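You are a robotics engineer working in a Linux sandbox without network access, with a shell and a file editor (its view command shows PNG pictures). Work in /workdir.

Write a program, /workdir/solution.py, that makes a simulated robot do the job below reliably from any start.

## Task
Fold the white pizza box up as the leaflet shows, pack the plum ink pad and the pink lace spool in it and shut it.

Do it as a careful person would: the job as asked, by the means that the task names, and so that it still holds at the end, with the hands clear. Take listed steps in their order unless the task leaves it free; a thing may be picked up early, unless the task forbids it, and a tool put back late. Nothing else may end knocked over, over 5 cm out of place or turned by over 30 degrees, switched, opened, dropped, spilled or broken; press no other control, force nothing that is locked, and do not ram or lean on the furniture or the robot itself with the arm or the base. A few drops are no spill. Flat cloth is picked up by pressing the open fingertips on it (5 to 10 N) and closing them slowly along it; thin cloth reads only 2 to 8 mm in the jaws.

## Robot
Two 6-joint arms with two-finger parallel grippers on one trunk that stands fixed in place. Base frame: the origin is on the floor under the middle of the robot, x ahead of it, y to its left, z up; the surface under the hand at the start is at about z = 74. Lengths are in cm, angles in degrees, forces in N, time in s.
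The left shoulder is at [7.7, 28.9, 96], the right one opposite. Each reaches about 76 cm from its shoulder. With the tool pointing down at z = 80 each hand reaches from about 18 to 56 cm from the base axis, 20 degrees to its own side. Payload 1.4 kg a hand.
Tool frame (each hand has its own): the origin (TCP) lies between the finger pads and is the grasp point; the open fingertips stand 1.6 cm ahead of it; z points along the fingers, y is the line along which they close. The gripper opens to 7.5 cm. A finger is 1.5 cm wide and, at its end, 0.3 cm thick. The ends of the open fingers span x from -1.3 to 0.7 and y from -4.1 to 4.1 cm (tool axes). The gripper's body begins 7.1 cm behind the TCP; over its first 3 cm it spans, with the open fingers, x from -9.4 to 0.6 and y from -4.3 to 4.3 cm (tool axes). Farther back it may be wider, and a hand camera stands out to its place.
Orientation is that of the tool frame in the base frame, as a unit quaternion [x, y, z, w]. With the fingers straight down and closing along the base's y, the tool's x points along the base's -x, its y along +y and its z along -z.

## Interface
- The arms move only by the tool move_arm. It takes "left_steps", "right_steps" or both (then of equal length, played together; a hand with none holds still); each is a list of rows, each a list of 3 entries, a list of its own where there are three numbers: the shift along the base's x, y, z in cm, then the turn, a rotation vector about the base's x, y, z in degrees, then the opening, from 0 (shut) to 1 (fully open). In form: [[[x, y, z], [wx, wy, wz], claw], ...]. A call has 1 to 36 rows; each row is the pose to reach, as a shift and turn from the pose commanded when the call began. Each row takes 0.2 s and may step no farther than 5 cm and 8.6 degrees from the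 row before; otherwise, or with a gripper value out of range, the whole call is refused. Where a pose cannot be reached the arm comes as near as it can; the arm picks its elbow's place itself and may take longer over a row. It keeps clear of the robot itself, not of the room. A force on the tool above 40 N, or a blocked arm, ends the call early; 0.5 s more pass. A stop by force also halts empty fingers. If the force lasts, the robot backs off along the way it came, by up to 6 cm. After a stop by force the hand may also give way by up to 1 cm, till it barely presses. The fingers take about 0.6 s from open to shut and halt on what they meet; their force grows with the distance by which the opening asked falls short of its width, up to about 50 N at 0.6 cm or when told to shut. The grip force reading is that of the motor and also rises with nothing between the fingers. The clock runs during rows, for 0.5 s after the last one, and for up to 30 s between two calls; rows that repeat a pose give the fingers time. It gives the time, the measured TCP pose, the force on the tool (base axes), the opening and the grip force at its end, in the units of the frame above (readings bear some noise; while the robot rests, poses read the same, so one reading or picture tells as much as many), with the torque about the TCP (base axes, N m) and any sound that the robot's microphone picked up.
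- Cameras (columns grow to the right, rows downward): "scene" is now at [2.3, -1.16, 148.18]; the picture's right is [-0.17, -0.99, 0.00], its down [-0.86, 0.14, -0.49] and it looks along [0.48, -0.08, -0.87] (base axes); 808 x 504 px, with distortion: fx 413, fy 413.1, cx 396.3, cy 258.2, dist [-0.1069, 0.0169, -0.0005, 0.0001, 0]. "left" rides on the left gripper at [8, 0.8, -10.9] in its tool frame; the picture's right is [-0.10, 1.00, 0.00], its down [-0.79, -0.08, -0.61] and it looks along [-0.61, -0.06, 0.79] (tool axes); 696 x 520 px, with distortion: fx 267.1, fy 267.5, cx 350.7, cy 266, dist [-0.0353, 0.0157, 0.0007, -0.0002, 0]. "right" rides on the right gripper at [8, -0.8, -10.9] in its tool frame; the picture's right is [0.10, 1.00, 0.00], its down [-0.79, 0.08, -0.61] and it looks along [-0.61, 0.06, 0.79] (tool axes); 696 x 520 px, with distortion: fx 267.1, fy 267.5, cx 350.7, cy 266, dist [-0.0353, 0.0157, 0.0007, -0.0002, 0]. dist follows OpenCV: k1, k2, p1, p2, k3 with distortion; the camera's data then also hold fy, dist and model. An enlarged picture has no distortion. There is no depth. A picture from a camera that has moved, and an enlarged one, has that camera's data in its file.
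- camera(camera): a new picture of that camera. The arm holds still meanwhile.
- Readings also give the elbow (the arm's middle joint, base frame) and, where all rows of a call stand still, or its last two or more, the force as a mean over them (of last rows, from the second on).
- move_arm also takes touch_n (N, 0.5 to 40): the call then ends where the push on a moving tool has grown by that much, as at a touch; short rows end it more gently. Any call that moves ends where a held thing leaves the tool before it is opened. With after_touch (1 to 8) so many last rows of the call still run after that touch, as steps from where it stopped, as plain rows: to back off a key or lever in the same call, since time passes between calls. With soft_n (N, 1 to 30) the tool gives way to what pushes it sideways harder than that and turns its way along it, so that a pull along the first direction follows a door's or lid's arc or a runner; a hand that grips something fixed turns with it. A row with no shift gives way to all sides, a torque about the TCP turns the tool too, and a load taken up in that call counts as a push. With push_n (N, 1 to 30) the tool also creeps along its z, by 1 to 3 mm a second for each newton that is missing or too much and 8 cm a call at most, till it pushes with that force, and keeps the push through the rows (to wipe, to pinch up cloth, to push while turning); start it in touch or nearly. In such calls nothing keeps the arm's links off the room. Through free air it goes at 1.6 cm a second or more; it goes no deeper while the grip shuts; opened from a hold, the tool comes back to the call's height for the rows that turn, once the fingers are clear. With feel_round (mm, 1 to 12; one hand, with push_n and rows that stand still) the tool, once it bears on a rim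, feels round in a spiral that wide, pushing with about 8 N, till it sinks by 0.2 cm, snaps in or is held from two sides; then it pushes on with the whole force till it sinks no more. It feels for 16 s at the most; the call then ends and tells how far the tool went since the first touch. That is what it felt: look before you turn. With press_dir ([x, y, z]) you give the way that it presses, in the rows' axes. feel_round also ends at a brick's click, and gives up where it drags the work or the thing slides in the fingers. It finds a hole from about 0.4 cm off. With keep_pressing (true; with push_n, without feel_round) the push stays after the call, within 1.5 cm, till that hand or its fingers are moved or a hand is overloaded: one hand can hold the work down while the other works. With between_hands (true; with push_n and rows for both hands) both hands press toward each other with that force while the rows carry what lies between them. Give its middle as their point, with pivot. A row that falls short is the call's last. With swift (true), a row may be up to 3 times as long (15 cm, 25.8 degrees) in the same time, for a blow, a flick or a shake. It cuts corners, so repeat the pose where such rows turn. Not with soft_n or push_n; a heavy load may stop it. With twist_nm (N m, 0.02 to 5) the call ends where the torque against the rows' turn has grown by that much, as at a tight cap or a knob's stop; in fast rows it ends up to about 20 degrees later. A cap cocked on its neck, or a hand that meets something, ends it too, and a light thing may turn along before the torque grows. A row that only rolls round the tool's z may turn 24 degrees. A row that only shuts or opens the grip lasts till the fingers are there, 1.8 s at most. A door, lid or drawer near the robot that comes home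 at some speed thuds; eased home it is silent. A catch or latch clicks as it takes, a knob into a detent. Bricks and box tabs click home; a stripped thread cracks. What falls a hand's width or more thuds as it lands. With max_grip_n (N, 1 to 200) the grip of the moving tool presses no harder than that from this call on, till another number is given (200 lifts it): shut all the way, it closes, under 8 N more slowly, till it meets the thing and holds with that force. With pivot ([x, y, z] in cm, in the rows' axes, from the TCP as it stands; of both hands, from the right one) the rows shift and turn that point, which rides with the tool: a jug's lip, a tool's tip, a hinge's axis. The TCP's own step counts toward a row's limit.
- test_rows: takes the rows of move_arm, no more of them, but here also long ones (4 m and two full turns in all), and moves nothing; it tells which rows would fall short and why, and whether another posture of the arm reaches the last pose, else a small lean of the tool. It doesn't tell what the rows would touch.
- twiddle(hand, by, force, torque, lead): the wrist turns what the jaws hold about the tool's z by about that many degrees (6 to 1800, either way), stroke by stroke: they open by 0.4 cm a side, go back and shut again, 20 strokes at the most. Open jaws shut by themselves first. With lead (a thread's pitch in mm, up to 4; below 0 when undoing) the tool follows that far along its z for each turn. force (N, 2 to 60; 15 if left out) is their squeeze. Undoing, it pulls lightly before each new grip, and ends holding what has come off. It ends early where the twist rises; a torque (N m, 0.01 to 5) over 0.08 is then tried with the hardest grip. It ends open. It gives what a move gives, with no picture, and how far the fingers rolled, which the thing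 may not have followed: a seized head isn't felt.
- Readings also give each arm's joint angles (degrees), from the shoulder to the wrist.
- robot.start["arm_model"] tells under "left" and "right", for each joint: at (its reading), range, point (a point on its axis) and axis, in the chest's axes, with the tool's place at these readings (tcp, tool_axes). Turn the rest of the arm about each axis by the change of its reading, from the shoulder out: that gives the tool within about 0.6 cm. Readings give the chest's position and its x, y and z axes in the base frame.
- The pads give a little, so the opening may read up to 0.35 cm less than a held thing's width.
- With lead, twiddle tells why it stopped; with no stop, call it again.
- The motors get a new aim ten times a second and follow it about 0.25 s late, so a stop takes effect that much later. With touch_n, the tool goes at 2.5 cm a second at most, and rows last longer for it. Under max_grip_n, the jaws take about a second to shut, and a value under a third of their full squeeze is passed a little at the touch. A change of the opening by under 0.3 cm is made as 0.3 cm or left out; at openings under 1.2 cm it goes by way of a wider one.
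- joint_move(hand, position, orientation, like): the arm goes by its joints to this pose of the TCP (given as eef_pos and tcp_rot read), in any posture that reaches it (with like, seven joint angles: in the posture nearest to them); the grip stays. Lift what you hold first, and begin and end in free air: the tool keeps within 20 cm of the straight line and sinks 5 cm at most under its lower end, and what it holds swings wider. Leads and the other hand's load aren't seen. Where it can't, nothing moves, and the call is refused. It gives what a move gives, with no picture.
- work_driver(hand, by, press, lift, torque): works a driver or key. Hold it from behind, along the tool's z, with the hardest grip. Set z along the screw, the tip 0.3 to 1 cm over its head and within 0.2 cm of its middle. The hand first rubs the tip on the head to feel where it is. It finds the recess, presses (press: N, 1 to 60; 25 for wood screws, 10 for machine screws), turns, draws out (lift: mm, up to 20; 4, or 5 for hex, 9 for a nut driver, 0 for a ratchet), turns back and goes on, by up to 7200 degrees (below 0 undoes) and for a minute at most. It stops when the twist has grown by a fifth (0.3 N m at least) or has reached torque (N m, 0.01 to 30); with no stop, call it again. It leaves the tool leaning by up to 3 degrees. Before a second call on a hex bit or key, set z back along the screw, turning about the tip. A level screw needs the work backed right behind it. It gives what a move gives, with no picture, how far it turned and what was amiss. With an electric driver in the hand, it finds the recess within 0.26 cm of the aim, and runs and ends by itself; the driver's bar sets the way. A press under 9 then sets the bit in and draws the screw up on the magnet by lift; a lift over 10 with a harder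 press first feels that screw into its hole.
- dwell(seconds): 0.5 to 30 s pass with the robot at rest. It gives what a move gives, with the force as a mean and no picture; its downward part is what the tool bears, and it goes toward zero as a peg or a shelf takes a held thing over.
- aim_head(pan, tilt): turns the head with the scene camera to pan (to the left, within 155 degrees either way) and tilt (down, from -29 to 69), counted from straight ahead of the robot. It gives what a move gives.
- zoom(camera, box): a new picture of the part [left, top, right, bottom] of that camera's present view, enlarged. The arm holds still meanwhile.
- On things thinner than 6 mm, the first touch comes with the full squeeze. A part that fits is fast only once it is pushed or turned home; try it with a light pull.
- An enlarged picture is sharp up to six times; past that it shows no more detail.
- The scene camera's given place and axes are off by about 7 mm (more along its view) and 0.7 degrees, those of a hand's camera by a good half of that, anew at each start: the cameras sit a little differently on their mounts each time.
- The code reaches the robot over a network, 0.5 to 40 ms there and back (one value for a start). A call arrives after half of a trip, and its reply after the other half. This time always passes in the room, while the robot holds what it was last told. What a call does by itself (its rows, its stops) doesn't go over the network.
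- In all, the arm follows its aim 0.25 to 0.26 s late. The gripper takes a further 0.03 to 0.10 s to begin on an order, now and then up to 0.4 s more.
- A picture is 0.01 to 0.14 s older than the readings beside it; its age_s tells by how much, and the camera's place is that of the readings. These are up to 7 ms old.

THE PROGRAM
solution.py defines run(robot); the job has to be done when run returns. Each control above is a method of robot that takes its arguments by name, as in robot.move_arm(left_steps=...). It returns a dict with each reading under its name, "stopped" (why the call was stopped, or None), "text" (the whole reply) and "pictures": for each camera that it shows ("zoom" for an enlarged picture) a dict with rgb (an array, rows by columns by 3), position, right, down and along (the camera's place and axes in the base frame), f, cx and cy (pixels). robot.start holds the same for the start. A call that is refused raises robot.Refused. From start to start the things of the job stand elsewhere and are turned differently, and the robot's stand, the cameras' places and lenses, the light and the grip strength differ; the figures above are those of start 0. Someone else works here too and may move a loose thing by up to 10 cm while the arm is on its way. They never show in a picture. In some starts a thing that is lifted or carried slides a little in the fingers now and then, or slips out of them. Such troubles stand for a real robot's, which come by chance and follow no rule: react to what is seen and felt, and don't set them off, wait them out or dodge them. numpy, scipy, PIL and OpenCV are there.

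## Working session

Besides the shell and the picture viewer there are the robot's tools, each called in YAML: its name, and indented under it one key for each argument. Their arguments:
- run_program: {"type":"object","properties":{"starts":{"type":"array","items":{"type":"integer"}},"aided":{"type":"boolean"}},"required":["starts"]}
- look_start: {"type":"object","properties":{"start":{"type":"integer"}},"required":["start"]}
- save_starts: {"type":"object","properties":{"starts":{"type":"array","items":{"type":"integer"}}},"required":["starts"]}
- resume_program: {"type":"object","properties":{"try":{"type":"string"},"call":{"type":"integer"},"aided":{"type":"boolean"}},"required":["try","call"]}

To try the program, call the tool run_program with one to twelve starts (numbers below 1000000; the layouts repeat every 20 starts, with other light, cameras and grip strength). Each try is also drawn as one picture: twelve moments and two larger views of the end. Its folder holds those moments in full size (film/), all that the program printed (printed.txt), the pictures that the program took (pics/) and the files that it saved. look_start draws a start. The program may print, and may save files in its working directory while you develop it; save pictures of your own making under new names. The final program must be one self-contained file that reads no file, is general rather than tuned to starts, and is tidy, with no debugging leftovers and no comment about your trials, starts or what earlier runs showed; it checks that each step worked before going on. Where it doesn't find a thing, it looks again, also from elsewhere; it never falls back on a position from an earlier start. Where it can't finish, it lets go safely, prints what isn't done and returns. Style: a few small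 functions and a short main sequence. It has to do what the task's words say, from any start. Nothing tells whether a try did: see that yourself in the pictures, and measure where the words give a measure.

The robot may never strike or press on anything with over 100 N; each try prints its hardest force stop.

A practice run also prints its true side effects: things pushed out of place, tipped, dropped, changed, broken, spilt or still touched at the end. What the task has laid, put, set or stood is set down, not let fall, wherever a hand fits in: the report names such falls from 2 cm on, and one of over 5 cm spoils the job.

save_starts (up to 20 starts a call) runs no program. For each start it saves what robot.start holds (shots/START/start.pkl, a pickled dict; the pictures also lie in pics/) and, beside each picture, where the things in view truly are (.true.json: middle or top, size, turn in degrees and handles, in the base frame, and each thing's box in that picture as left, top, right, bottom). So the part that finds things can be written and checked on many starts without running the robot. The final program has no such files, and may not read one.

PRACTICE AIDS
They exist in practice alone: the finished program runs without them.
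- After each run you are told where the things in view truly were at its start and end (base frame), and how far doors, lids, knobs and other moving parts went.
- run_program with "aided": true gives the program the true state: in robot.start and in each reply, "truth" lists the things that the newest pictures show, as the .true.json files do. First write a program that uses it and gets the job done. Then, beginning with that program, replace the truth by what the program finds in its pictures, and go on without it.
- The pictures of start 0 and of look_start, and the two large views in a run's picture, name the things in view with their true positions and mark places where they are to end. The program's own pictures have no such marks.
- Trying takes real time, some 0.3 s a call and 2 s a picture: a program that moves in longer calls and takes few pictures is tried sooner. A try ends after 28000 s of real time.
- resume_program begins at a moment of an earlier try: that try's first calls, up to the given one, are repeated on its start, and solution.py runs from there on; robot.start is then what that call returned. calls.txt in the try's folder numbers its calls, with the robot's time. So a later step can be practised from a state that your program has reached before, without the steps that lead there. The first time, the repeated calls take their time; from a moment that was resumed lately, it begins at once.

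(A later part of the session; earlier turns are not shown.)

```bash
cd /workdir && cat src/a_geometry.py src/b_seeing.py
```

```text
"""Folds a flat pizza box blank, packs an ink pad and a lace spool in it and shuts it.

Lengths are in cm, angles in degrees, forces in N. The box frame has its origin under the middle
of the box's floor, u away from the robot, v toward the front wall (the robot's left) and w up.
"""
import copy
import math
import re
from collections import Counter, namedtuple
from contextlib import suppress
from functools import partial

import cv2
import numpy as np
from scipy.ndimage import map_coordinates
from scipy.optimize import least_squares, minimize
from scipy.spatial.distance import cdist
from scipy.spatial.transform import Rotation

TABLE = 74.0
CARD = 0.28
X, Y, UP = np.eye(3)


class Unfinished(Exception):
    """A step of the job cannot be done."""


# ---------------------------------------------------------------- geometry

def cs(angle):
    return math.cos(math.radians(angle)), math.sin(math.radians(angle))


def unit(vector):
    return np.asarray(vector, float) / np.linalg.norm(vector)


def turn(vector):
    """Rotation matrix of a rotation vector in degrees."""
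    return cv2.Rodrigues(np.radians(np.asarray(vector, float)))[0]


def turn_of(R):
    skew = np.array([R[2, 1] - R[1, 2], R[0, 2] - R[2, 0], R[1, 0] - R[0, 1]]) / 2
    sine = math.hypot(*skew)
    return skew * math.degrees(math.atan2(sine, (np.trace(R) - 1) / 2)) / max(sine, 1e-12)


def box_at(x, y, yaw):
    """The box frame of a box that lies at this place on the table."""
    return np.array([x, y, TABLE]), turn(yaw * UP)


def place_of(box):
    return np.array([box[0][0], box[0][1], math.degrees(math.atan2(box[1][1, 0], box[1][0, 0]))])


def cut_pattern():
    """The blank's panels: name -> (parent, point on the crease, crease axis, outline lying flat)."""
    def mirrored(half):
        return half + [(-u, v) for u, v in half[::-1]]

    panels = {
        "floor": (None, (0, 0), X, mirrored([(8.65, -7.9), (8.65, 7.9)])),
        "front": ("floor", (0, 7.9), X, mirrored([(8.75, 7.9), (8.75, 12.72)])),
        "top": ("front", (0, 12.72), X, mirrored([(8.38, 12.72), (8.35, 13.4)])),
        "inner": ("top", (0, 13.4), X, mirrored([(8.35, 13.4), (8.08, 17.95), (6.5, 17.95), (6.3, 18.25),
                                                 (3.2, 18.25), (3.0, 17.95)])),
        "back": ("floor", (0, -7.9), -X, mirrored([(8.65, -12.7), (8.65, -7.9)])),
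        "lid": ("back", (0, -12.7), -X, mirrored([(8.22, -27.47), (8.22, -12.7)])),
        "flap": ("lid", (0, -27.5), -X, mirrored([(6.55, -31.38), (7.7, -27.5)])),
    }
    wall = [(8.65, -7.58), (13.45, -7.58), (13.45, 7.58), (8.65, 7.58)]
    front_ear = [(8.95, 7.58), (13.25, 7.58), (13.25, 11.6), (12.3, 13.53), (8.95, 13.53)]
    back_ear = [(8.95, -13.03), (12.27, -13.03), (13.25, -11.1), (13.25, -7.58), (8.95, -7.58)]
    wing = [(8.22, -26.62), (12.15, -25.2), (12.15, -17.6), (11.0, -15.4), (9.8, -14.0), (8.9, -13.4), (8.22, -13.3)]
    for s, side in SIDE.items():
        for name, parent, point, axis, outline in (
                (side, "floor", (s * 8.65, 0), -s * Y, wall),
                (side + " front ear", side, (0, 7.58), X, front_ear),
                (side + " back ear", side, (0, -7.58), -X, back_ear),
                (side + " wing", "lid", (s * 8.2, 0), -s * Y, wing)):
            panels[name] = (parent, point, axis, [(s * u, v) for u, v in outline][::s])
    return panels


SIDE = {1: "far", -1: "near"}
PANELS = cut_pattern()


def folded(angles):
    """Rotation and shift that take each flat panel to its place in the box frame."""
    placed = {None: (np.eye(3), CARD / 2 * UP)}
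    for name, (parent, point, axis, _) in PANELS.items():
        R, p = turn(axis * angles.get(name, 0.0)), np.array([*point, 0.0])
        placed[name] = (placed[parent][0] @ R, placed[parent][0] @ (p - R @ p) + placed[parent][1])
    del placed[None]
    return placed


def corners(box, angles):
    points = [np.array(PANELS[name][3]) @ R[:, :2].T + t for name, (R, t) in folded(angles).items()]
    return np.vstack(points) @ box[1].T + box[0]


# ---------------------------------------------------------------- the arms

HANDS = ("left", "right")
SIGN = {"left": 1, "right": -1}
OTHER = {"left": "right", "right": "left"}
DOWN = np.diag([-1.0, 1.0, -1.0])
LIMITS = np.array([[-148, 173], [-88, 118], [22, 169], [-88, 88], [2, 178], [-118, 118]], float)
WRIST_TO_TCP = np.array([4.4, 0.0, 16.63])
TIP = np.array([0.62, 0.0, 1.52])                    # a fingertip's corner on the camera's side
HEEL = np.array([-1.0, 0.0, 1.52])                   # its other corner
PALM = np.array([-9.4, 0.0, -6.0])                   # the edge of the plate that the fingers stand on
SERVO = np.array([330, 345, 360, 14, 12, 10])        # N m / rad; this give shows in the readings
FLEX = np.array([1600, 2100, 1100, 105, 115, 100])   # N m / rad; this give does not
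OPEN = 7.5

# Spheres (frame, x, y, z, radius); the frames are the tool's, the wrist's and the forearm's.
ARM_SPHERES = np.array([
    [0, -8.9, 3.2, -8.8, 0.5], [0, -8.9, -3.2, -8.8, 0.5], [0, -1.1, 3.2, -7.5, 0.7], [0, -1.1, -3.2, -7.5, 0.7],
    [0, -4.5, 1.8, -14.1, 1.7], [0, -4.5, -1.8, -14.1, 1.7], [0, 8.0, 0.0, -11.6, 1.8], [1, 7.7, 1.6, -1.2, 1.9],
    [1, 0.0, 0.3, 1.1, 3.7], [1, 6.6, -0.1, -0.1, 3.3], [2, 1.2, 1.9, 0.7, 3.1], [2, 1.0, -0.2, -0.8, 4.7],
    [2, -5.3, 0.6, 0.1, 4.3], [2, -15.3, -2.7, -1.2, 3.6]])
FINGER_SPHERES = np.array([
    [0, 0.0, 0.6, 1.1, 0.6], [0, -2.8, 1.0, -2.3, 0.8], [0, -0.2, 2.4, -4.6, 0.6], [0, -9.2, 2.1, -5.9, 0.6], [0, -5.5, 2.3, -4.3, 0.6]])
TRUNK_CORNER = np.array([16.2, 85.5])                # x and z of the trunk's front top edge

Links = namedtuple("Links", "p R frames points axes")


def links(hand, q):
    """Forward kinematics."""
    s = SIGN[hand]
    foot, base = np.array([6, 30 * s, 96.0]), turn(-s * q[0] * UP)
    fore, pitch = base @ turn((q[1] + q[2] - 90) * Y), base @ turn((q[1] + q[2] + q[3] - 180) * Y)
    shoulder = foot + 2 * base[:, 0]
    elbow = shoulder + base @ turn(q[1] * Y) @ [0, 0, 26.4]
    knuckle = elbow + fore @ [24.5, 0, 6.0]
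    wrist = knuckle - 7.4 * pitch[:, 2]
    yawed = pitch @ turn(s * (q[4] - 90) * X)
    R = yawed @ turn(s * q[5] * UP) @ DOWN
    p = wrist + R @ WRIST_TO_TCP
    return Links(p, R, ((p, R), (wrist, pitch), (knuckle, fore)), (foot, shoulder, elbow, knuckle, wrist, wrist),
                 (-s * UP, base[:, 1], base[:, 1], base[:, 1], s * pitch[:, 0], s * yawed[:, 2]))


def joints(hand, p, R):
    """Inverse kinematics; beyond its reach the arm is stretched out."""
    s = SIGN[hand]
    w = p - R @ WRIST_TO_TCP - [6, 30 * s, 96]
    heading = math.degrees(math.atan2(w[1], w[0]))
    M = turn(-heading * UP) @ R @ DOWN
    pitch = math.atan2(M[0, 2], M[2, 2])
    r, z = math.hypot(w[0], w[1]) - 2 + 7.4 * math.sin(pitch), w[2] + 7.4 * math.cos(pitch)
    upper, lower = 26.4, math.hypot(24.5, 6)
    d = min(max(math.hypot(r, z), 2.0), upper + lower - 1e-6)
    shoulder = math.atan2(r, z) - math.acos((upper**2 + d**2 - lower**2) / (2 * upper * d))
    elbow = math.pi - math.acos((upper**2 + lower**2 - d**2) / (2 * upper * lower)) + math.atan2(6, 24.5)
    return np.degrees([-s * math.radians(heading), shoulder, elbow, pitch + math.pi - shoulder - elbow,
                       math.pi / 2 - s * math.asin(np.clip(M[1, 2], -1, 1)), s * math.atan2(M[1, 0], M[1, 1])])


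def within_limits(q):
    """How far each joint is from its nearer end."""
    return np.minimum(q - LIMITS[:, 0], LIMITS[:, 1] - q)


def torques(hand, q, tip, force):
    """Joint torques that press the tool's point tip on something with this force."""
    arm = links(hand, q)
    return np.cross(arm.axes, arm.p + arm.R @ tip - np.array(arm.points)) @ force / 100


def spheres(hand, postures, opening):
    """Centres and radii of the spheres that make up the arm, in all these postures."""
    table = np.vstack([ARM_SPHERES, *((FINGER_SPHERES + [0, 0, opening / 2, 0, 0]) * [1, 1, side, 1, 1] for side in (1, -1))])
    arms = [links(hand, q) for q in postures]
    p, R = (np.array([[frame[part] for frame in arm.frames] for arm in arms])[:, table[:, 0].astype(int)] for part in (0, 1))
    return (p + (R @ table[:, 1:4, None])[..., 0]).reshape(-1, 3), np.tile(table[:, 4], len(postures))


def gap_between(a, b):
    return (cdist(a[0], b[0]) - a[1][:, None] - b[1]).min()


def attitude(azimuth, lean=0.0, tilt=0.0):
    """Tool pointing down with its camera toward azimuth, leaning that way and tilted sideways."""
    return turn(azimuth * UP) @ turn(tilt * X) @ turn(lean * Y) @ np.diag([1.0, -1.0, -1.0])


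def facing(azimuth, lean, tilt, toward):
    """Attitude with the gripper's body tilted toward a direction, and the finger on that side."""
    finger = int(np.sign(attitude(azimuth)[:, 1] @ toward))
    return attitude(azimuth, lean, finger * tilt), finger


class ArmModel:
    """Where the tool and its camera truly are, for a pose as the motors read it.

    The parameters are the foot's shift (3) and lean (2), the joints' offsets (6) and sag (4)
    and the camera's shift (3) and turn (3) on its mount.
    """
    MEAN = np.r_[np.zeros(4), -1.2, np.zeros(6), 0.25, 0.55, 0.9, -0.5, np.zeros(6)]
    SPREAD = np.r_[2, 2, 2, 0.7, 0.9, 2, 2, 2, 4, 3, 3, 0.15, 0.2, 0.2, 0.3, 0.35, 0.35, 0.35, 0.4, 0.4, 0.4]

    def __init__(self, hand):
        self.hand, self.x = hand, self.MEAN.copy()

    def tool(self, q, x=None):
        x = self.x if x is None else x
        wrist = -cs(q[1] + q[2] + q[3] - 180)[1]
        elbow = 0.7 * cs(q[1] + q[2] - 104)[0] + 0.3 * wrist
        sag = x[11:15] * [cs(q[1])[1] + elbow, elbow, wrist, cs(q[4] - 90)[1]]
        arm = links(self.hand, q + x[5:11] + np.r_[0, sag, 0])
        foot, lean = np.array([6, 30 * SIGN[self.hand], 92.0]), turn([x[3], x[4], 0])
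        return foot + x[:3] + lean @ (arm.p - foot), lean @ arm.R

    def order(self, way):
        """The pose to command so that the tool truly gets to this way point and presses as asked."""
        p, R = way.p, way.R
        for _ in range(3):
            got_p, got_R = self.tool(joints(self.hand, p, R))
            p, R = p + way.p - got_p, way.R @ got_R.T @ R
        q = joints(self.hand, p, R)
        give = np.degrees(torques(self.hand, q, way.tip, way.force) * (1 / SERVO + 1 / FLEX)) if way.force.any() else 0
        return links(self.hand, q + give)[:2]

    def mounted(self, cam, read, tool, x):
        p, R = read[1].T @ (cam.p - read[0]) + x[15:18], turn(x[18:]) @ read[1].T @ cam.R
        return cam.at(tool[0] + tool[1] @ p, tool[1] @ R)

    def camera(self, cam, read):
        return self.mounted(cam, read, self.tool(joints(self.hand, *read)), self.x)

    def learn(self, fingertips, views):
        """Fits the model to sights of the hand's own fingertips and of the flat blank."""
        def residuals(z):
            x = self.MEAN + z * self.SPREAD
            out = [z]
            for cam, read, points, pixels in fingertips:
                out.append((self.mounted(cam, read, (np.zeros(3), np.eye(3)), x).pixels(points) - pixels).ravel() / 0.5)
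            for cam, read, q, seen, centre, weight in views:
                now = self.mounted(cam, read, self.tool(q, x), x)
                R = now.R @ seen.R.T
                out.append(weight @ np.r_[now.p - centre - R @ (seen.p - centre), turn_of(R)])
            return np.concatenate(out)

        result = least_squares(residuals, (self.x - self.MEAN) / self.SPREAD, loss="soft_l1", f_scale=2.5, max_nfev=8)
        self.x = self.MEAN + result.x * self.SPREAD
        return result.fun[len(self.x):]


# ---------------------------------------------------------------- seeing

class Camera:
    """A picture, with the place and the lens that it was taken through."""

    def __init__(self, picture):
        self.image = cv2.GaussianBlur(picture["rgb"].astype(np.float32), (0, 0), 0.8) + 1
        self.p = np.array(picture["position"], float)
        left, _, right = np.linalg.svd(np.column_stack([picture[axis] for axis in ("right", "down", "along")]))
        self.R = left @ right
        self.f = np.array([picture["f"], picture.get("fy", picture["f"])], float)
        self.c = np.array([picture["cx"], picture["cy"]], float)
        self.dist = np.array(picture.get("dist", np.zeros(5)), float)

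    def at(self, p, R):
        other = copy.copy(self)
        other.p, other.R = p, R
        return other

    def nudged(self, x, centre):
        R = turn(x[3:])
        return self.at(centre + R @ (self.p - centre) + x[:3], R @ self.R)

    def pixels(self, points):
        d = (np.asarray(points) - self.p) @ self.R
        xy = d[..., :2] / np.maximum(d[..., 2:], 0.1)
        r2 = np.minimum((xy**2).sum(-1, keepdims=True), 4.0)
        k1, k2, p1, p2 = self.dist[:4]
        skew = 2 * xy[..., :1] * xy[..., 1:] * [p1, p2] + (r2 + 2 * xy**2) * [p2, p1]
        return self.c + self.f * (xy * (1 + k1 * r2 + k2 * r2**2) + skew)

    def on_level(self, pixels, z):
        K = np.array([[self.f[0], 0, self.c[0]], [0, self.f[1], self.c[1]], [0, 0, 1]])
        xy = cv2.undistortPoints(np.array(pixels, float).reshape(-1, 1, 2), K, self.dist).reshape(-1, 2)
        rays = np.column_stack([xy, np.ones(len(xy))]) @ self.R.T
        return self.p + rays * ((z - self.p[2]) / rays[:, 2:])

    def whiteness(self):
        return 2 * self.image[..., 2] / (self.image[..., 0] + self.image[..., 1])

    def dark(self, share):
        brightness = self.image.max(2)
        return (brightness < share * np.percentile(brightness[::4, ::4], 90)).astype(np.uint8)

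    def from_above(self, image):
        """The image laid on the table, in the cells of GRID."""
        return cv2.remap(image, self.pixels(GRID).astype(np.float32), None, cv2.INTER_LINEAR)


CELL = 0.5
GRID = np.dstack([*np.meshgrid(np.arange(10, 90, CELL), np.arange(-65, 65, CELL), indexing="ij"), np.full((160, 260), TABLE)])


def sample(image, pixels):
    return map_coordinates(image, [pixels[..., 1], pixels[..., 0]], order=1, cval=np.nan)


def fill(canvas, polygons, value):
    for polygon in np.clip(polygons, -2000, 4000):
        cv2.fillPoly(canvas, [np.round(16 * polygon).astype(np.int32)], value, shift=4)
    return canvas


def climb(score, x, directions, steps):
    """Pattern search for the greatest score."""
    best = score(x)
    for step in steps:
        for _ in range(10):
            before = best
            for direction in directions:
                for trial in (x + step * direction, x - step * direction):
                    value = score(trial)
                    if value > best:
                        x, best = trial, value
                        break
            if best == before:
                break
    return x, best


def cut_edges(length, clear):
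    """The blank's cut edges in short pieces: panel number, both ends and outward normal of each."""
    outlines = [np.array(panel[3], np.float32) for panel in PANELS.values()]
    pieces = []
    for number, outline in enumerate(outlines):
        for a, b in zip(outline, np.roll(outline, -1, 0)):
            normal = unit([(b - a)[1], (a - b)[0]])
            stops = np.linspace(a, b, int(np.linalg.norm(b - a) / length) + 1)
            for start, end in zip(stops, stops[1:]):
                beyond = [tuple(map(float, (start + end) / 2 + d * normal)) for d in clear]
                if all(cv2.pointPolygonTest(other, point, False) < 0 for other in outlines for point in beyond):
                    pieces.append((number, [[*start, 0], [*end, 0]], [*normal, 0]))
    return [np.array(column) for column in zip(*pieces)]


CUT_PANEL, CUT_ENDS, CUT_NORMAL = cut_edges(0.9, (0.1, 0.35))
_, RIM_ENDS, RIM_NORMAL = cut_edges(0.5, (0.15, 0.5, 0.9))
FACES = np.array([[(u, v, 0) for u, v in (panel[3] + panel[3][-1:] * 12)[:12]] for panel in PANELS.values()])
SLOTS = np.array([[(s * u, v, CARD) for u, v in ((3, 7), (6.5, 7), (6.5, 7.5), (3, 7.5))] for s in SIDE])


def skin_of(box, angles):
    """Points all over the card."""
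    R, t = (np.array(column) for column in zip(*folded(angles).values()))
    edges = np.hstack(np.linspace(FACES, np.roll(FACES, 1, axis=1), 14))
    flat = np.hstack(np.linspace(edges, (FACES.min(1) + FACES.max(1))[:, None] / 2, 3, endpoint=False))
    return np.unique((flat @ R.transpose(0, 2, 1) + t[:, None]).reshape(-1, 3).round(1), axis=0) @ box[1].T + box[0]


def drawn(cam, box, angles, canvas):
    """Marks on the canvas where the camera would see level faces of the card (1), steep ones (2) and cut edges (4)."""
    cam = cam.at(box[1].T @ (cam.p - box[0]), box[1].T @ cam.R)
    R, t = (np.array(column) for column in zip(*folded(angles).values()))
    half = CARD / 2 * R[:, None, :, 2]
    faces = FACES @ R.transpose(0, 2, 1) + t[:, None]
    steep = R[:, 2, 2] * np.sign(((cam.p - t) * R[:, :, 2]).sum(1)) < 0.4
    both_faces = cam.pixels(np.stack([faces + half, faces - half], axis=1))
    for panel in np.argsort(faces[..., 2].min(1) + faces[..., 2].max(1)):
        fill(canvas, both_faces[panel], 1 + int(steep[panel]))
    ends = CUT_ENDS @ R[CUT_PANEL].transpose(0, 2, 1) + t[CUT_PANEL, None]
    middle, eye = (ends.mean(1) - t[:, None]) @ R, (cam.p - t[:, None]) @ R
    share = middle[..., 2:] / (middle[..., 2:] - eye[..., 2:] + 1e-9)
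    hit = (middle + share * (eye - middle))[..., :2]
    covered = (hit > FACES.min(1)[:, None, :2]) & (hit < FACES.max(1)[:, None, :2]) & (share > 0.003) & (share < 1)
    facing_eye = ((eye[CUT_PANEL, 0] - CUT_ENDS[:, 0]) * CUT_NORMAL).sum(1) > 0
    strips = np.hstack([ends + half[CUT_PANEL], (ends - half[CUT_PANEL])[:, ::-1]])
    shown = cam.pixels(np.vstack([strips[facing_eye & ~covered.all(2).any(0)], SLOTS]))
    return cv2.fillPoly(canvas, list(np.round(16 * np.clip(shown, -2000, 4000)).astype(np.int32)), 4, shift=4)


def hidden_by_robot(cam, arms):
    mask = cv2.dilate(cv2.morphologyEx(cam.dark(0.4), cv2.MORPH_OPEN, np.ones((7, 7))), np.ones((7, 7)))
    for arm in arms:
        for point in np.vstack([np.linspace(a, b, 12) for a, b in zip(arm.points[1:4], arm.points[2:5])]):
            depth = (point - cam.p) @ cam.R[:, 2]
            if depth > 10:
                cv2.circle(mask, tuple(map(int, cam.pixels(point))), int(7.5 * cam.f[0] / depth), 1, -1)
    return mask > 0


def card_evidence(cam, hidden, white):
    """1 where the picture is as white as card, -1 where it shows wood or a cut edge, 0 where unknown."""
    return np.where(hidden, 0, np.clip((cam.whiteness() / white - 0.9) / 0.045, -1, 1)).astype(np.float32)


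def edge_evidence(cam):
    """Near 1 on thin brown lines, such as the card's cut edges."""
    lines = cv2.morphologyEx(cam.image[..., 0] / (cam.image[..., 2] + 8), cv2.MORPH_TOPHAT, np.ones((9, 9)))
    return cv2.GaussianBlur(np.clip((lines - 0.05) / 0.2, 0, 1), (0, 0), 1.2)


def flat_template(yaw, size=150):
    faces = (FACES @ turn(yaw * UP).T)[..., 1::-1]
    return fill(np.zeros((size, size), np.uint8), faces / CELL + size // 2, 1)


def find_blank(cam, hidden):
    """How well the flat blank's shape is found (up to 1), how white it is there, and its place."""
    found = []
    for white in (0.88, 0.94, 1.0, 1.06):
        padded = cv2.copyMakeBorder(cam.from_above(card_evidence(cam, hidden, white)), 75, 75, 75, 75, cv2.BORDER_CONSTANT, value=0)
        for yaw in range(-60, 61, 3):
            inside = flat_template(yaw)
            around = cv2.dilate(inside, np.ones((9, 9))) - inside
            template = (inside / inside.sum() - around / around.sum()).astype(np.float32) / 2
            _, best, _, (column, row) = cv2.minMaxLoc(cv2.matchTemplate(padded, template, cv2.TM_CCORR)[:-1, :-1])
            found.append((best, white, (*GRID[row, column, :2], yaw)))
    return max(found)


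def search_box(cam, faces, backdrop, place, angles):
    """Where round this place the box's drawing covers the most card."""
    def cover(x):
        return faces[drawn(cam, box_at(*x), angles, backdrop.copy()) == 1].sum()

    shifts = np.arange(-12, 13, 3)
    return max((place + (x, y, yaw) for x in shifts for y in shifts for yaw in range(-30, 31, 15)), key=cover)


def fit_box(cam, faces, backdrop, place, angles, free):
    """Shifts the box and bends its free creases till its drawing agrees best with the picture."""
    def drawing(x, canvas):
        return drawn(cam, box_at(*x[:3]), {**angles, **dict(zip(free, x[3:]))}, canvas)

    def score(x, edge_weight):
        marks = drawing(x, backdrop.copy())
        agreement = [cv2.mean(image, marks & mark)[0] * cv2.countNonZero(marks & mark) for mark, image in gains.items()]
        return np.dot(agreement, (1, 1, edge_weight)) - trust @ np.minimum(abs(x - guess)[3:], 40)

    def refined(x, edge_weights):
        for edge_weight in edge_weights:
            merit = partial(score, edge_weight=edge_weight)
            for bend in bends:
                trials = x + np.outer(np.arange(-150, 151, 3), bend)
                x = max([x, *(trial for trial in trials if (lowest < trial[3:]).all() and (trial[3:] < highest).all())], key=merit)
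            x, best = climb(merit, x, shifts + [10 * bend for bend in bends], (0.3, 0.12, 0.05))
        return x, best

    guess = np.r_[place, [angles[name] for name in free]]
    trust = np.array([15 if name == "far" else 3 for name in free])    # the far side looks much the same at 15 and at 50 degrees
    gains = {1: faces, 2: np.maximum(faces, -0.15), 4: edge_evidence(cam) * (faces != 0)}   # steep faces take on the table's colour
    axes, lowest = np.eye(len(guess)), np.array([-75 if "ear" in name else -8 for name in free])
    highest = np.array([100 if name in ("back", "lid") else 125 for name in free])
    shifts = [axes[0], axes[1], 4 * axes[2], 4 * axes[2] - 0.45 * axes[0]]
    bends = list(axes[3:]) + [axes[3 + i] - axes[3 + j] for i, a in enumerate(free) for j, b in enumerate(free) if PANELS[b][0] == a]
    shifted, _ = climb(partial(score, edge_weight=0), guess, shifts, (2, 0.7, 0.25))
    nearby = np.arange(-6, 7) * 0.45
    nudged = max((guess + x * axes[0] + y * axes[1] for x in nearby for y in nearby), key=partial(score, edge_weight=9))
    x, _ = max(refined(shifted, (0, 4, 9)), refined(nudged, (4, 9)), key=lambda result: result[1])
    covered = faces[drawing(x, np.zeros_like(backdrop)) == 1]
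    return x[:3], dict(zip(free, x[3:])), covered.sum() / (abs(covered).sum() + 1)


def fit_flat(cam, centre, box, reaches, cm, deg):
    """Moves the camera about centre till the flat blank's rim lies on the picture's edges.

    Returns the camera, how firmly the picture holds it, and the number of rim points that fit.
    """
    points, normals = (RIM_ENDS.mean(1) + CARD * UP) @ box[1].T + box[0], RIM_NORMAL @ box[1].T
    dark = cv2.dilate(cam.dark(0.3), np.ones((5, 5))).astype(np.float32)
    x, prior = np.zeros(6), np.repeat([1 / cm, 1 / deg], 3) ** 2
    for reach in reaches:
        now = cam.nudged(x, centre)
        at = now.pixels(points)
        out = (now.pixels(points + 0.05 * np.cross(UP, normals)) - at)[:, ::-1] * [1, -1]
        out *= np.sign(((now.pixels(points + 0.05 * normals) - at) * out).sum(1))[:, None]
        out /= np.linalg.norm(out, axis=1, keepdims=True) + 1e-9
        line = at[:, None] + out[:, None] * np.arange(-reach, reach + 0.1, 0.25)[:, None]
        image, gap = (250 * cam.whiteness(), 2) if reach > 4 else (cam.image[..., 2], 1)
        step = np.nan_to_num(sample(image, line - gap * out[:, None]) - sample(image, line + gap * out[:, None]))
        step[sample(dark, line) > 0] = 0
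        ok = (step.max(1) > 10) & ((points - now.p) @ now.R[:, 2] > 0.45 * np.linalg.norm(points - now.p, axis=1))
        found = line[np.arange(len(points)), step.argmax(1)][ok]

        def miss(y):
            return ((cam.nudged(y, centre).pixels(points[ok]) - found) * out[ok]).sum(1)

        scale = max(0.5, reach / 4)
        for _ in range(4):
            r = miss(x)
            J = np.column_stack([(miss(x + 1e-3 * axis) - r) / 1e-3 for axis in np.eye(6)])
            weight = 1 / (1 + (r / scale) ** 2) / (4 * scale) ** 2
            firmness = J.T @ (J * weight[:, None])
            x = x - np.linalg.solve(firmness + np.diag(prior), J.T @ (weight * r) + prior * x)
    return cam.nudged(x, centre), firmness, int((abs(miss(x)) < 1).sum())


def finger_corners(cam, read, width):
    """The two fingertips' corners in the tool frame and in the hand camera's picture."""
    points, pixels = TIP + np.outer([-1, 1], (width / 2 + 0.12) * Y), []
    for x, y in (cam.pixels(read[0] + points @ read[1].T) - 20).astype(int):
        grey = cv2.resize(cam.image[y:y + 48, x:x + 40].mean(2), None, fx=6, fy=6, interpolation=cv2.INTER_CUBIC)
        _, labels = cv2.connectedComponents((grey < (np.percentile(grey, 3) + np.median(grey[:40])) / 2).astype(np.uint8))
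        rows, columns = np.nonzero(labels == np.bincount(labels[-1], minlength=2)[1:].argmax() + 1)
        if not len(rows):
            return None
        pixels.append([x + (columns[rows < rows.min() + 15].mean() + 0.5) / 6 - 0.5, y + rows.min() / 6 - 0.5])
    return points, np.array(pixels)


Item = namedtuple("Item", "name hand rim height width keep_off colour")
PAD = Item("plum ink pad", "left", np.array([(u * 2.4, v * 3.4, 0) for u in (-1, 1) for v in (-1, 1)]), 1.7, 5.0, 37.0,
           lambda r, g, b: (b > 1.2 * g) & (r > 1.15 * g) & (b > 0.85 * r))
SPOOL = Item("pink lace spool", "right", np.array([(*cs(a), 0) for a in range(0, 360, 20)]) * 2.7, 1.8, 5.4, 28.0,
             lambda r, g, b: (r > 1.3 * g) & (b > 0.9 * g) & (b < 1.22 * g) & (r > 1.12 * b))


def patches(cam, colour):
    """Convex outlines of what may have this colour, be the light warm or cold."""
    for cast in (0.94, 1.0, 1.06):
        mask = (colour(*(cam.image * [cast, 1, 1 / cast]).transpose(2, 0, 1)) & (cam.image.max(2) > 30)).astype(np.uint8)
        mask = cv2.morphologyEx(cv2.morphologyEx(mask, cv2.MORPH_OPEN, np.ones((2, 2))), cv2.MORPH_CLOSE, np.ones((5, 5)))
        hulls = (cv2.convexHull(contour) for contour in cv2.findContours(mask, cv2.RETR_EXTERNAL, cv2.CHAIN_APPROX_SIMPLE)[0])
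        yield from (hull.astype(np.float32) for hull in hulls if cv2.contourArea(hull) > 150)


def find_item(cam, item, near=None):
    """The place (x, y, yaw) of an item that lies flat, from the patch of its colour; None if unseen."""
    def outline(x):
        rim = item.rim @ turn(x[2] * UP).T + [x[0], x[1], TABLE]
        return cv2.convexHull(cam.pixels(np.vstack([rim, rim + item.height * UP])).astype(np.float32))

    def overlap(x):
        mine = outline(x)
        both = cv2.intersectConvexConvex(mine, patch)[0]
        return both / (cv2.contourArea(mine) + cv2.contourArea(patch) - both + 1e-6)

    found = [(0.0, None)]
    for patch in patches(cam, item.colour):
        x, y, _ = cam.on_level(patch.mean(0), TABLE + item.height / 2)[0]
        start = max((np.array([x, y, yaw]) for yaw in range(-90, 90, 15)), key=overlap)
        if overlap(start) > 0.4 and (near is None or math.dist((x, y), near[:2]) < 14):
            found.append(climb(overlap, start, np.diag([1, 1, 15]), (0.5, 0.2, 0.08, 0.03))[::-1])
    fit, place = max(found, key=lambda pair: pair[0])
    return place if fit > 0.79 else None
```

```bash
cd /workdir && cat src/c_cell.py src/d_survey.py
```

```text
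# ---------------------------------------------------------------- the robot and what it knows

Way = namedtuple("Way", "p R opening tip force")
Hold = namedtuple("Hold", "hand way")
WORLD = box_at(0, 0, 0)
SWING_SHARES = (0, 0.06, 0.12, 0.2, 0.3, 0.42)
ROOMY_PLACES = np.array([[40.0, 6.0, 0.0], [40.0, 14.0, -16.0]])


class Stopped(Exception):
    """A move did not end as planned; the step has to be begun anew."""


def way_in(frame, point, R, opening=0.0, finger=0, force=(0, 0, 0), part=TIP):
    """A way point: a finger's tip (0: the middle between both) at this point, pressing with this force."""
    tip, R = part + finger * opening / 2 * Y, frame[1] @ R
    return Way(frame[0] + frame[1] @ point - R @ tip, R, opening, tip, frame[1] @ force)


def in_step(ways):
    """Pairs up the hands' way points; a hand that has run out of them stays at its last."""
    count = max(map(len, ways.values()))
    return [{hand: own[min(i, len(own) - 1)] for hand, own in ways.items()} for i in range(count)]


def parked(hand):
    return way_in(WORLD, (30, 42 * SIGN[hand], 22), attitude(140 * SIGN[hand]), OPEN)


class Cell:
    def __init__(self, robot):
        self.robot, self.reply = robot, robot.start
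        self.model = {hand: ArmModel(hand) for hand in HANDS}
        self.aim = {hand: self.read(hand) for hand in HANDS}
        self.opening, self.unsure = dict.fromkeys(HANDS, OPEN), set(HANDS)
        self.box, self.angles = box_at(*ROOMY_PLACES[0]), dict.fromkeys(PANELS, 0.0)
        self.eye, self.obstacles, self.distances, self.table_edge = None, np.zeros(GRID.shape[:2], np.uint8), None, 0.0
        self.white, self.bare, self.items, self.clicks = 1.0, None, {}, 0
        self.hold = self.pinch = self.in_hand = None

    def call(self, control, **arguments):
        try:
            self.reply = {**self.reply, **getattr(self.robot, control)(**arguments)}
        except self.robot.Refused as why:
            raise Stopped(why) from why
        self.clicks += self.reply["text"].count("click")
        return self.reply

    def wait(self, seconds):
        self.call("dwell", seconds=seconds)

    def read(self, hand):
        return np.array(self.reply[hand + "_eef_pos"], float), Rotation.from_quat(self.reply[hand + "_tcp_rot"]).as_matrix()

    def width(self, hand):
        return self.reply[hand + "_width"]

    def check_grip(self, hand, what, width, tolerance=0.8):
        if abs(self.width(hand) - width) > tolerance:
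            raise Stopped(f"the {what} is not in the fingers")

    def feel(self, hand, tip):
        """Where this point of the tool truly is and the force that it exerts, from the joints' give."""
        q = joints(hand, *self.read(hand))
        give = joints(hand, *self.aim[hand]) - q
        p, R = self.model[hand].tool(q - give * SERVO / FLEX)
        weight = np.array([1, 1, 1, 7, 7, 7])
        return p + R @ tip, np.linalg.lstsq(torques(hand, q, tip, np.eye(3)) * weight[:, None], weight * SERVO * np.radians(give), rcond=None)[0]

    def miss(self, hand, way):
        """How far the fingertip is from this way point."""
        return math.dist(self.feel(hand, way.tip)[0], way.p + way.R @ way.tip)

    def way(self, *arguments, **options):
        return way_in(self.box, *arguments, **options)

    def in_reach(self, hand, way):
        """The way point, changed as far as the joints' ends call for."""
        model = self.model[hand]
        q = np.clip(joints(hand, *model.order(way)), LIMITS[:, 0] + 4, LIMITS[:, 1] - 4)
        return Way(*model.tool(q), *way[2:])

    def swing(self, hand, way):
        """Way points that take the hand to this one by an even turn of its joints."""
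        model = self.model[hand]
        start, end = joints(hand, *self.aim[hand]), joints(hand, *model.order(way))
        stops = np.linspace(start, end, int(abs(end - start).max() / 7) + 2)[1:-1]
        return [Way(*model.tool(q), way.opening, TIP, np.zeros(3)) for q in stops] + [way]

    def move(self, ways, cm=3.0, deg=7.5, **options):
        """Takes each hand through its way points, at most cm and deg a row."""
        goals = [{hand: (*self.model[hand].order(way), way.opening) for hand, way in stage.items()} for stage in in_step(ways)]
        for _ in range(12):
            rows = self.rows_through(goals, cm, deg)
            goals = self.play(rows[:36], options) + rows[36:]
            if not goals:
                return
        raise Stopped("the move does not come to an end")

    def rows_through(self, goals, cm, deg):
        rows, last = [], dict(self.aim)
        for goal in goals:
            legs = {hand: (p - last[hand][0], turn_of(R @ last[hand][1].T)) for hand, (p, R, _) in goal.items()}
            count = max(1, *(math.ceil(max(np.linalg.norm(shift) / cm, np.linalg.norm(spin) / deg) - 1e-3) for shift, spin in legs.values()))
            rows += [{hand: (last[hand][0] + shift * i / count, turn(spin * i / count) @ last[hand][1], goal[hand][2])
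                      for hand, (shift, spin) in legs.items()} for i in range(1, count + 1)]
            last.update(goal)
        return rows

    def play(self, rows, options):
        """One call of move_arm. Returns the rows that are left if it ended because card slid out of the jaws."""
        steps = {hand + "_steps": [[(row[hand][0] - self.aim[hand][0]).tolist(), turn_of(row[hand][1] @ self.aim[hand][1].T).tolist(),
                                    min(row[hand][2] / OPEN, 1.0)] for row in rows] for hand in rows[0]}
        reply = self.call("move_arm", **steps, **options)
        short = re.search(r"out of reach.*?row (\d+).*", reply["text"])
        for row in rows[:int(short[1]) - 1] if short else rows:
            self.aim.update({hand: goal[:2] for hand, goal in row.items()})
        self.opening.update({hand: goal[2] for hand, goal in rows[-1].items()})
        meant = {hand: (*self.aim[hand], self.opening[hand]) for hand in HANDS}
        if reply["stopped"]:
            self.aim = {hand: self.read(hand) for hand in HANDS}
        if reply["stopped"] or short:
            self.unsure = set(HANDS)
        if reply["stopped"] and "left the tool" in reply["stopped"]:
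            row = re.search(r"row (\d+)", reply["stopped"])
            return [{**meant, **rest} for rest in rows[min(int(row[1]) if row else 36, len(rows)) - 1:]]
        if reply["stopped"] or short:
            raise Stopped(reply["stopped"] or short[0])
        return []

    def go(self, hand, ways, **options):
        self.move({hand: ways}, **options)

    def park(self, *hands):
        """Takes the hands aside. After a stop only a move by the joints makes the commanded pose known again."""
        self.move({hand: self.swing(hand, parked(hand)) for hand in hands}, cm=4.5, deg=8.4)
        for hand in sorted(self.unsure & set(hands)):
            p, R = self.aim[hand]
            with suppress(Stopped):
                self.call("joint_move", hand=hand, position=p.tolist(), orientation=Rotation.from_matrix(R).as_quat().tolist())
                self.unsure.remove(hand)

    def touch(self, hand, way):
        """Lowers the fingertip on to the surface at this way point and corrects the arm's height by it."""
        in_air = np.clip(self.feel(hand, way.tip)[1][2], -4, 0)
        for depth in np.arange(0, 1.7, 0.2):
            self.go(hand, [way._replace(p=way.p - depth * UP)] * 2, cm=0.4)
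            tip, force = self.feel(hand, way.tip)
            if force[2] < in_air - 6:
                self.model[hand].x[2] -= tip[2] - (way.p + way.R @ way.tip)[2]
                return
        raise Stopped("nothing under the fingertip")

    def picture(self, around, half=120):
        """An enlarged picture of these points from the head."""
        pixels = self.eye.pixels(around)
        size = np.array(self.eye.image.shape[1::-1])
        half = min(max(half, *((np.ptp(pixels, axis=0) / 2 + 18) * [1, 1.6])), 300) * np.array([1, 1 / 1.6])
        middle = np.clip((pixels.min(0) + pixels.max(0)) / 2, half, size - half)
        reply = self.call("zoom", camera="scene", box=[int(edge) for edge in (*(middle - half), *(middle + half))])
        return Camera(reply["pictures"]["zoom"]).at(self.eye.p, self.eye.R)

    def hidden(self, cam):
        return hidden_by_robot(cam, [links(hand, joints(hand, *self.read(hand))) for hand in HANDS])

    def evidence(self, cam):
        return card_evidence(cam, self.hidden(cam), self.white)

    def look(self, *free, **expected):
        """Measures the box's place and the named creases anew; returns how far the box has moved."""
        before, place, angles = corners(self.box, {})[:4], place_of(self.box), {**self.angles, **expected}
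        for tries in range(4):
            lost = tries == 1 and fit < 0.9
            cam = self.picture(corners(box_at(*place), angles), 220 if lost else 120)
            rows, columns = np.array([(20, 90), (20, 170), (80, 90), (80, 170)]).T
            lift = cv2.getPerspectiveTransform(np.float32([columns, rows]).T.copy(), np.float32(cam.pixels(GRID[rows, columns])))
            faces, backdrop = self.evidence(cam), cv2.warpPerspective(self.obstacles, lift, cam.image.shape[1::-1])
            if lost:
                place, angles = search_box(cam, faces, backdrop, place_of(self.box), {**self.angles, **expected}), {**self.angles, **expected}
            found, bent, fit = fit_box(cam, faces, backdrop, place, angles, [*free, *expected])
            settled, place, angles = math.dist(found[:2], place[:2]) < 2 and not lost, found, {**angles, **bent}
            if settled and fit > 0.8:
                self.box, self.angles = box_at(*place), angles
                return np.linalg.norm(corners(self.box, {})[:4] - before, axis=1).max()
        raise Stopped("the box does not look as it should")

    def make_sure(self):
        """Ends the step if the box is no longer where the hands are heading."""
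        if self.look() > 1.5:
            raise Stopped("the box has been moved")

    def clearance(self, points, berth=0.0):
        """How far each point is from the leaflet, which leans back, and from the items with this berth round them."""
        height = points[:, 2] - TABLE
        cells = (points[:, :2] - 0.45 * height[:, None] * [1, 0] - GRID[0, 0, :2]) / CELL
        gaps = [0.9 * map_coordinates(self.distances, cells.T, order=1, mode="nearest")]
        for item, place in self.items.values():
            beside = abs((points - [*place[:2], TABLE]) @ turn(place[2] * UP))[:, :2] - item.rim.max(0)[:2]
            gaps.append(np.maximum(beside.max(1) - berth, height - item.height - 3 * berth))
        return np.min(gaps, axis=0)


class Rehearsal(Cell):
    """Takes down the poses of a step without moving, to judge where the box should lie for it."""

    def __init__(self, cell, act, berth=0.0, refusals=""):
        self.__dict__.update(cell.__dict__, angles=dict(cell.angles), stages=[{}], latest={}, swung=[], shapes=[], berth=berth)
        self.caution = {limit: 1.5 * refusals.count(words) for limit, words in (("trunk", "body"), ("arms", "other arm"), ("joints", "joint"))}
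        self.look()
        act(self)

    def call(self, control, **arguments):
        return self.reply

    def swing(self, hand, way):
        self.swung.append(way)
        return [way]

    def move(self, ways, **options):
        stages = in_step(ways)
        self.latest = stages[-1]
        for stage in stages:
            known = self.stages[-1]
            change = max(np.linalg.norm(way.p - known[hand].p) / 3 + np.linalg.norm(way.R - known[hand].R) / 0.5
                         + np.linalg.norm(way.force - known[hand].force) / 8 if hand in known else 9 for hand, way in stage.items())
            if change > (0.3 if stage is stages[-1] else 1):
                self.stages.append({**known, **stage})

    def park(self, *hands):
        self.swung += [way for hand, way in self.stages[-1].items() if hand in hands]
        self.stages.append({hand: way for hand, way in self.stages[-1].items() if hand not in hands})

    def check_grip(self, *expected):
        pass

    def touch(self, hand, way):
        self.go(hand, [way])

    def feel(self, hand, tip):
        way = self.latest[hand]
        return way.p + way.R @ tip, way.force

    def look(self, *free, **expected):
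        self.angles.update(expected)
        self.shapes.append(skin_of(WORLD, self.angles) - WORLD[0])
        return 0.0

    def margins(self, place):
        """The room (about in cm) that the step has with the box at this place, by what limits it."""
        box = box_at(*place)
        R = box[1] @ self.box[1].T
        shape = np.vstack(self.shapes) @ box[1].T + box[0]
        found = {"table": [place[0] - 5.5 - self.table_edge + 1], "things": [self.clearance(shape, self.berth).min()],
                 "joints": [], "trunk": [], "arms": [9]}
        solids = {}
        for stage in self.stages:
            for hand, way in stage.items():
                if id(way) not in solids:
                    there = way._replace(p=box[0] + R @ (way.p - self.box[0]), R=R @ way.R, force=R @ way.force)
                    solids[id(way)] = self.judge(hand, there, any(way is other for other in self.swung), found)
            if len(stage) == 2:
                found["arms"] += [gap_between(*pair) - 0.7 for pair in zip(*(solids[id(way)] for way in stage.values()))]
        return {limit: min(values) - self.caution.get(limit, 0) for limit, values in found.items()}

    def judge(self, hand, way, swung, found):
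        """Notes the room that the arm has at a way point and on its swing there. Returns its spheres, as told and as they truly are."""
        told, true, rest = (joints(hand, *pose) for pose in (self.model[hand].order(way), way[:2], parked(hand)[:2]))
        found["table"].append(2 + (way.p[0] - self.table_edge - 1) * np.clip(-way.force[2] / 8, 0, 1))
        found["joints"].append((within_limits(told) / [3, 3, 7, 3, 3, 3]).min() - math.dist(links(hand, true).p, way.p))
        told, true = (spheres(hand, [q + share * (rest - q) for share in (SWING_SHARES if swung else (0,))], way.opening) for q in (told, true))
        for centres, radii in (told, true):
            beyond = centres[:, ::2] - TRUNK_CORNER
            found["trunk"].append((np.hypot(*np.maximum(beyond, 0).T) + np.minimum(beyond.max(1), 0) - radii).min() - 0.7)
        found["things"].append((self.clearance(true[0], 1) - true[1]).min())
        return told, true

    def best_place(self):
        """Where the box lies now if there is room enough, else the nearest place with more of it."""
        here = place_of(self.box)

        def crowding(place):
            room = np.array(list(self.margins(place).values()))
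            detour = np.linalg.norm((place - np.array([here, ROOMY_PLACES[0]])) * [1, 1, 0.3], axis=1).sum()
            return np.log(np.exp(-2 * room).sum() + 0.4) / 2 + 0.008 * detour + (place[2] / 45) ** 4

        if min(self.margins(here).values()) > 0.9:
            return here
        start = min(here, *ROOMY_PLACES, key=crowding)
        simplex = np.vstack([start, start + np.diag([4, -5, 10])])
        best = minimize(crowding, start, method="Nelder-Mead", options=dict(initial_simplex=simplex, maxfev=70, xatol=0.4, fatol=0.01))
        return best.x if best.fun < crowding(here) - 0.1 else here


# ---------------------------------------------------------------- getting to know the room and the arms

# Poses of the left hand for looking at the blank: x and y from its middle, height, azimuth, lean, tilt.
VIEWS = ((-6, 8, 13, 170, -5, 0), (-6, 12, 10, 150, 0, 15), (-8, 8, 8, 120, 35, -10), (0, 12, 8, 82, 35, 10), (-2, 8, 11, 82, 0, -45),
         (-10, -8, 9, 82, 35, -20), (2, -10, 8, 82, 30, -10), (-2, -12, 10, 105, 35, 30), (0, 14, 11, 150, 20, 50), (2, 16, 11, 180, 5, 50),
         (0, 10, 8, 210, 35, 10), (0, 8, 8, 225, 20, -10), (-2, 0, 11, 225, -5, 45), (-8, -10, 8, 220, 5, 0))


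def survey(cell):
    """Finds the blank and takes it as the measure of where the head's camera truly is."""
    cell.park(*HANDS)
    for pan, tilt in ((5, 63), (0, 68), (18, 56), (-18, 56)):
        cell.call("aim_head", pan=pan, tilt=tilt)
        cell.eye = Camera(cell.call("camera", camera="scene")["pictures"]["scene"])
        fit, cell.white, place = find_blank(cell.eye, cell.hidden(cell.eye))
        if fit > 0.55:
            break
    else:
        return False
    cell.box = box_at(*place)
    map_table(cell)
    cell.look()
    cam, _, _ = fit_flat(cell.picture(corners(cell.box, {})), cell.box[0], cell.box, (8, 4, 2, 2), 0.8, 0.8)
    cell.eye = cell.eye.at(cam.p, cam.R)
    map_table(cell)
    return True


def map_table(cell):
    """Maps the tall white things that stand beyond the blank, and where the table is bare."""
    outline = (FACES @ cell.box[1].T + cell.box[0] - GRID[0, 0])[..., 1::-1] / CELL
    blank = cv2.dilate(fill(np.zeros(GRID.shape[:2], np.uint8), outline, 1), np.ones((5, 5))) > 0
    cell.white = np.percentile(cell.eye.from_above(cell.eye.whiteness())[blank], 65)
    white = cell.eye.from_above(cell.evidence(cell.eye))
    red, green, _ = cell.eye.from_above(cell.eye.image).transpose(2, 0, 1) + 1
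    redness, x = red / green, GRID[..., 0]
    beyond = (x > cell.box[0][0] + 8) & ~blank & (white > 0) & (redness < np.median(redness[blank]) + 0.07)
    solid = cv2.morphologyEx(cv2.morphologyEx(beyond.astype(np.uint8), cv2.MORPH_CLOSE, np.ones((3, 3))), cv2.MORPH_OPEN, np.ones((17, 17)))
    _, labels = cv2.connectedComponents(solid)
    tall = solid * np.isin(labels, labels[x > 75])    # what is tall hides the table far behind it
    cell.obstacles = cv2.morphologyEx(tall, cv2.MORPH_CLOSE, np.ones((1, 31)))
    cell.distances = CELL * (cv2.distanceTransform(1 - cell.obstacles, cv2.DIST_L2, 5) - cv2.distanceTransform(cell.obstacles, cv2.DIST_L2, 5))
    wood = (white < 0) & (redness < np.median(redness[white < 0]) + 0.08)
    cell.bare = CELL * cv2.distanceTransform(cv2.medianBlur((wood | blank).astype(np.uint8), 3), cv2.DIST_L2, 5)
    on_table = np.median(cell.bare[:, abs(GRID[0, :, 1]) < 25], axis=1) > 2
    cell.table_edge = min(corners(cell.box, {})[:, 0].min(), x[on_table, 0].min(initial=99) - 2)


def sight_of_blank(cell, hand, cam, read, reaches):
    """What a picture from the hand tells of its camera's true place; None if the blank's rim is not found."""
    model, q = cell.model[hand], joints(hand, *read)
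    centre = model.tool(q)[0]
    seen, firmness, hits = fit_flat(model.camera(cam, read), centre, cell.box, reaches, reaches[0] / 12, reaches[0] / 6)
    spread = np.linalg.inv(firmness + 1e-3 * np.eye(6)) + np.diag(np.repeat([0.08, 0.12], 3) ** 2)
    return (cam, read, q, seen, centre, np.linalg.cholesky(np.linalg.inv(spread)).T) if hits > 40 else None


def calibrate(cell, hand):
    """Learns how far the arm's readings are off by looking at the flat blank from several sides."""
    model, s = cell.model[hand], SIGN[hand]
    middle = np.array([np.clip(cell.box[0][0], 37, 44), cell.box[0][1] / 2 - 3 + 3 * (s > 0), 0])
    pictures, fingertips, sights = [], [], []
    for x, y, w, azimuth, lean, tilt in VIEWS:
        way = way_in(WORLD, middle + (x, s * y, w), attitude(s * azimuth, lean, s * tilt), OPEN)
        with suppress(Stopped):
            cell.go(hand, cell.swing(hand, way) + [way] * 2, cm=4.5, deg=8.4)
        cam, read = Camera(cell.call("camera", camera=hand)["pictures"][hand]), cell.read(hand)
        pictures.append((cam, read))
        tips = finger_corners(cam, read, cell.width(hand))
        fingertips += [(cam, read, *tips)] if tips else []
        sights += filter(None, [sight_of_blank(cell, hand, cam, read, (50, 30, 16, 8, 4, 2)[min(2 * len(sights), 2):])])
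        model.learn(fingertips, sights)
    cell.park(hand)
    sights = list(filter(None, (sight_of_blank(cell, hand, cam, read, (8, 4, 2)) for cam, read in pictures)))
    misfit = model.learn(fingertips, sights)
    return cell.look() < 0.3 and len(sights) > len(VIEWS) // 2 and np.median(abs(misfit)) < 1.5
```

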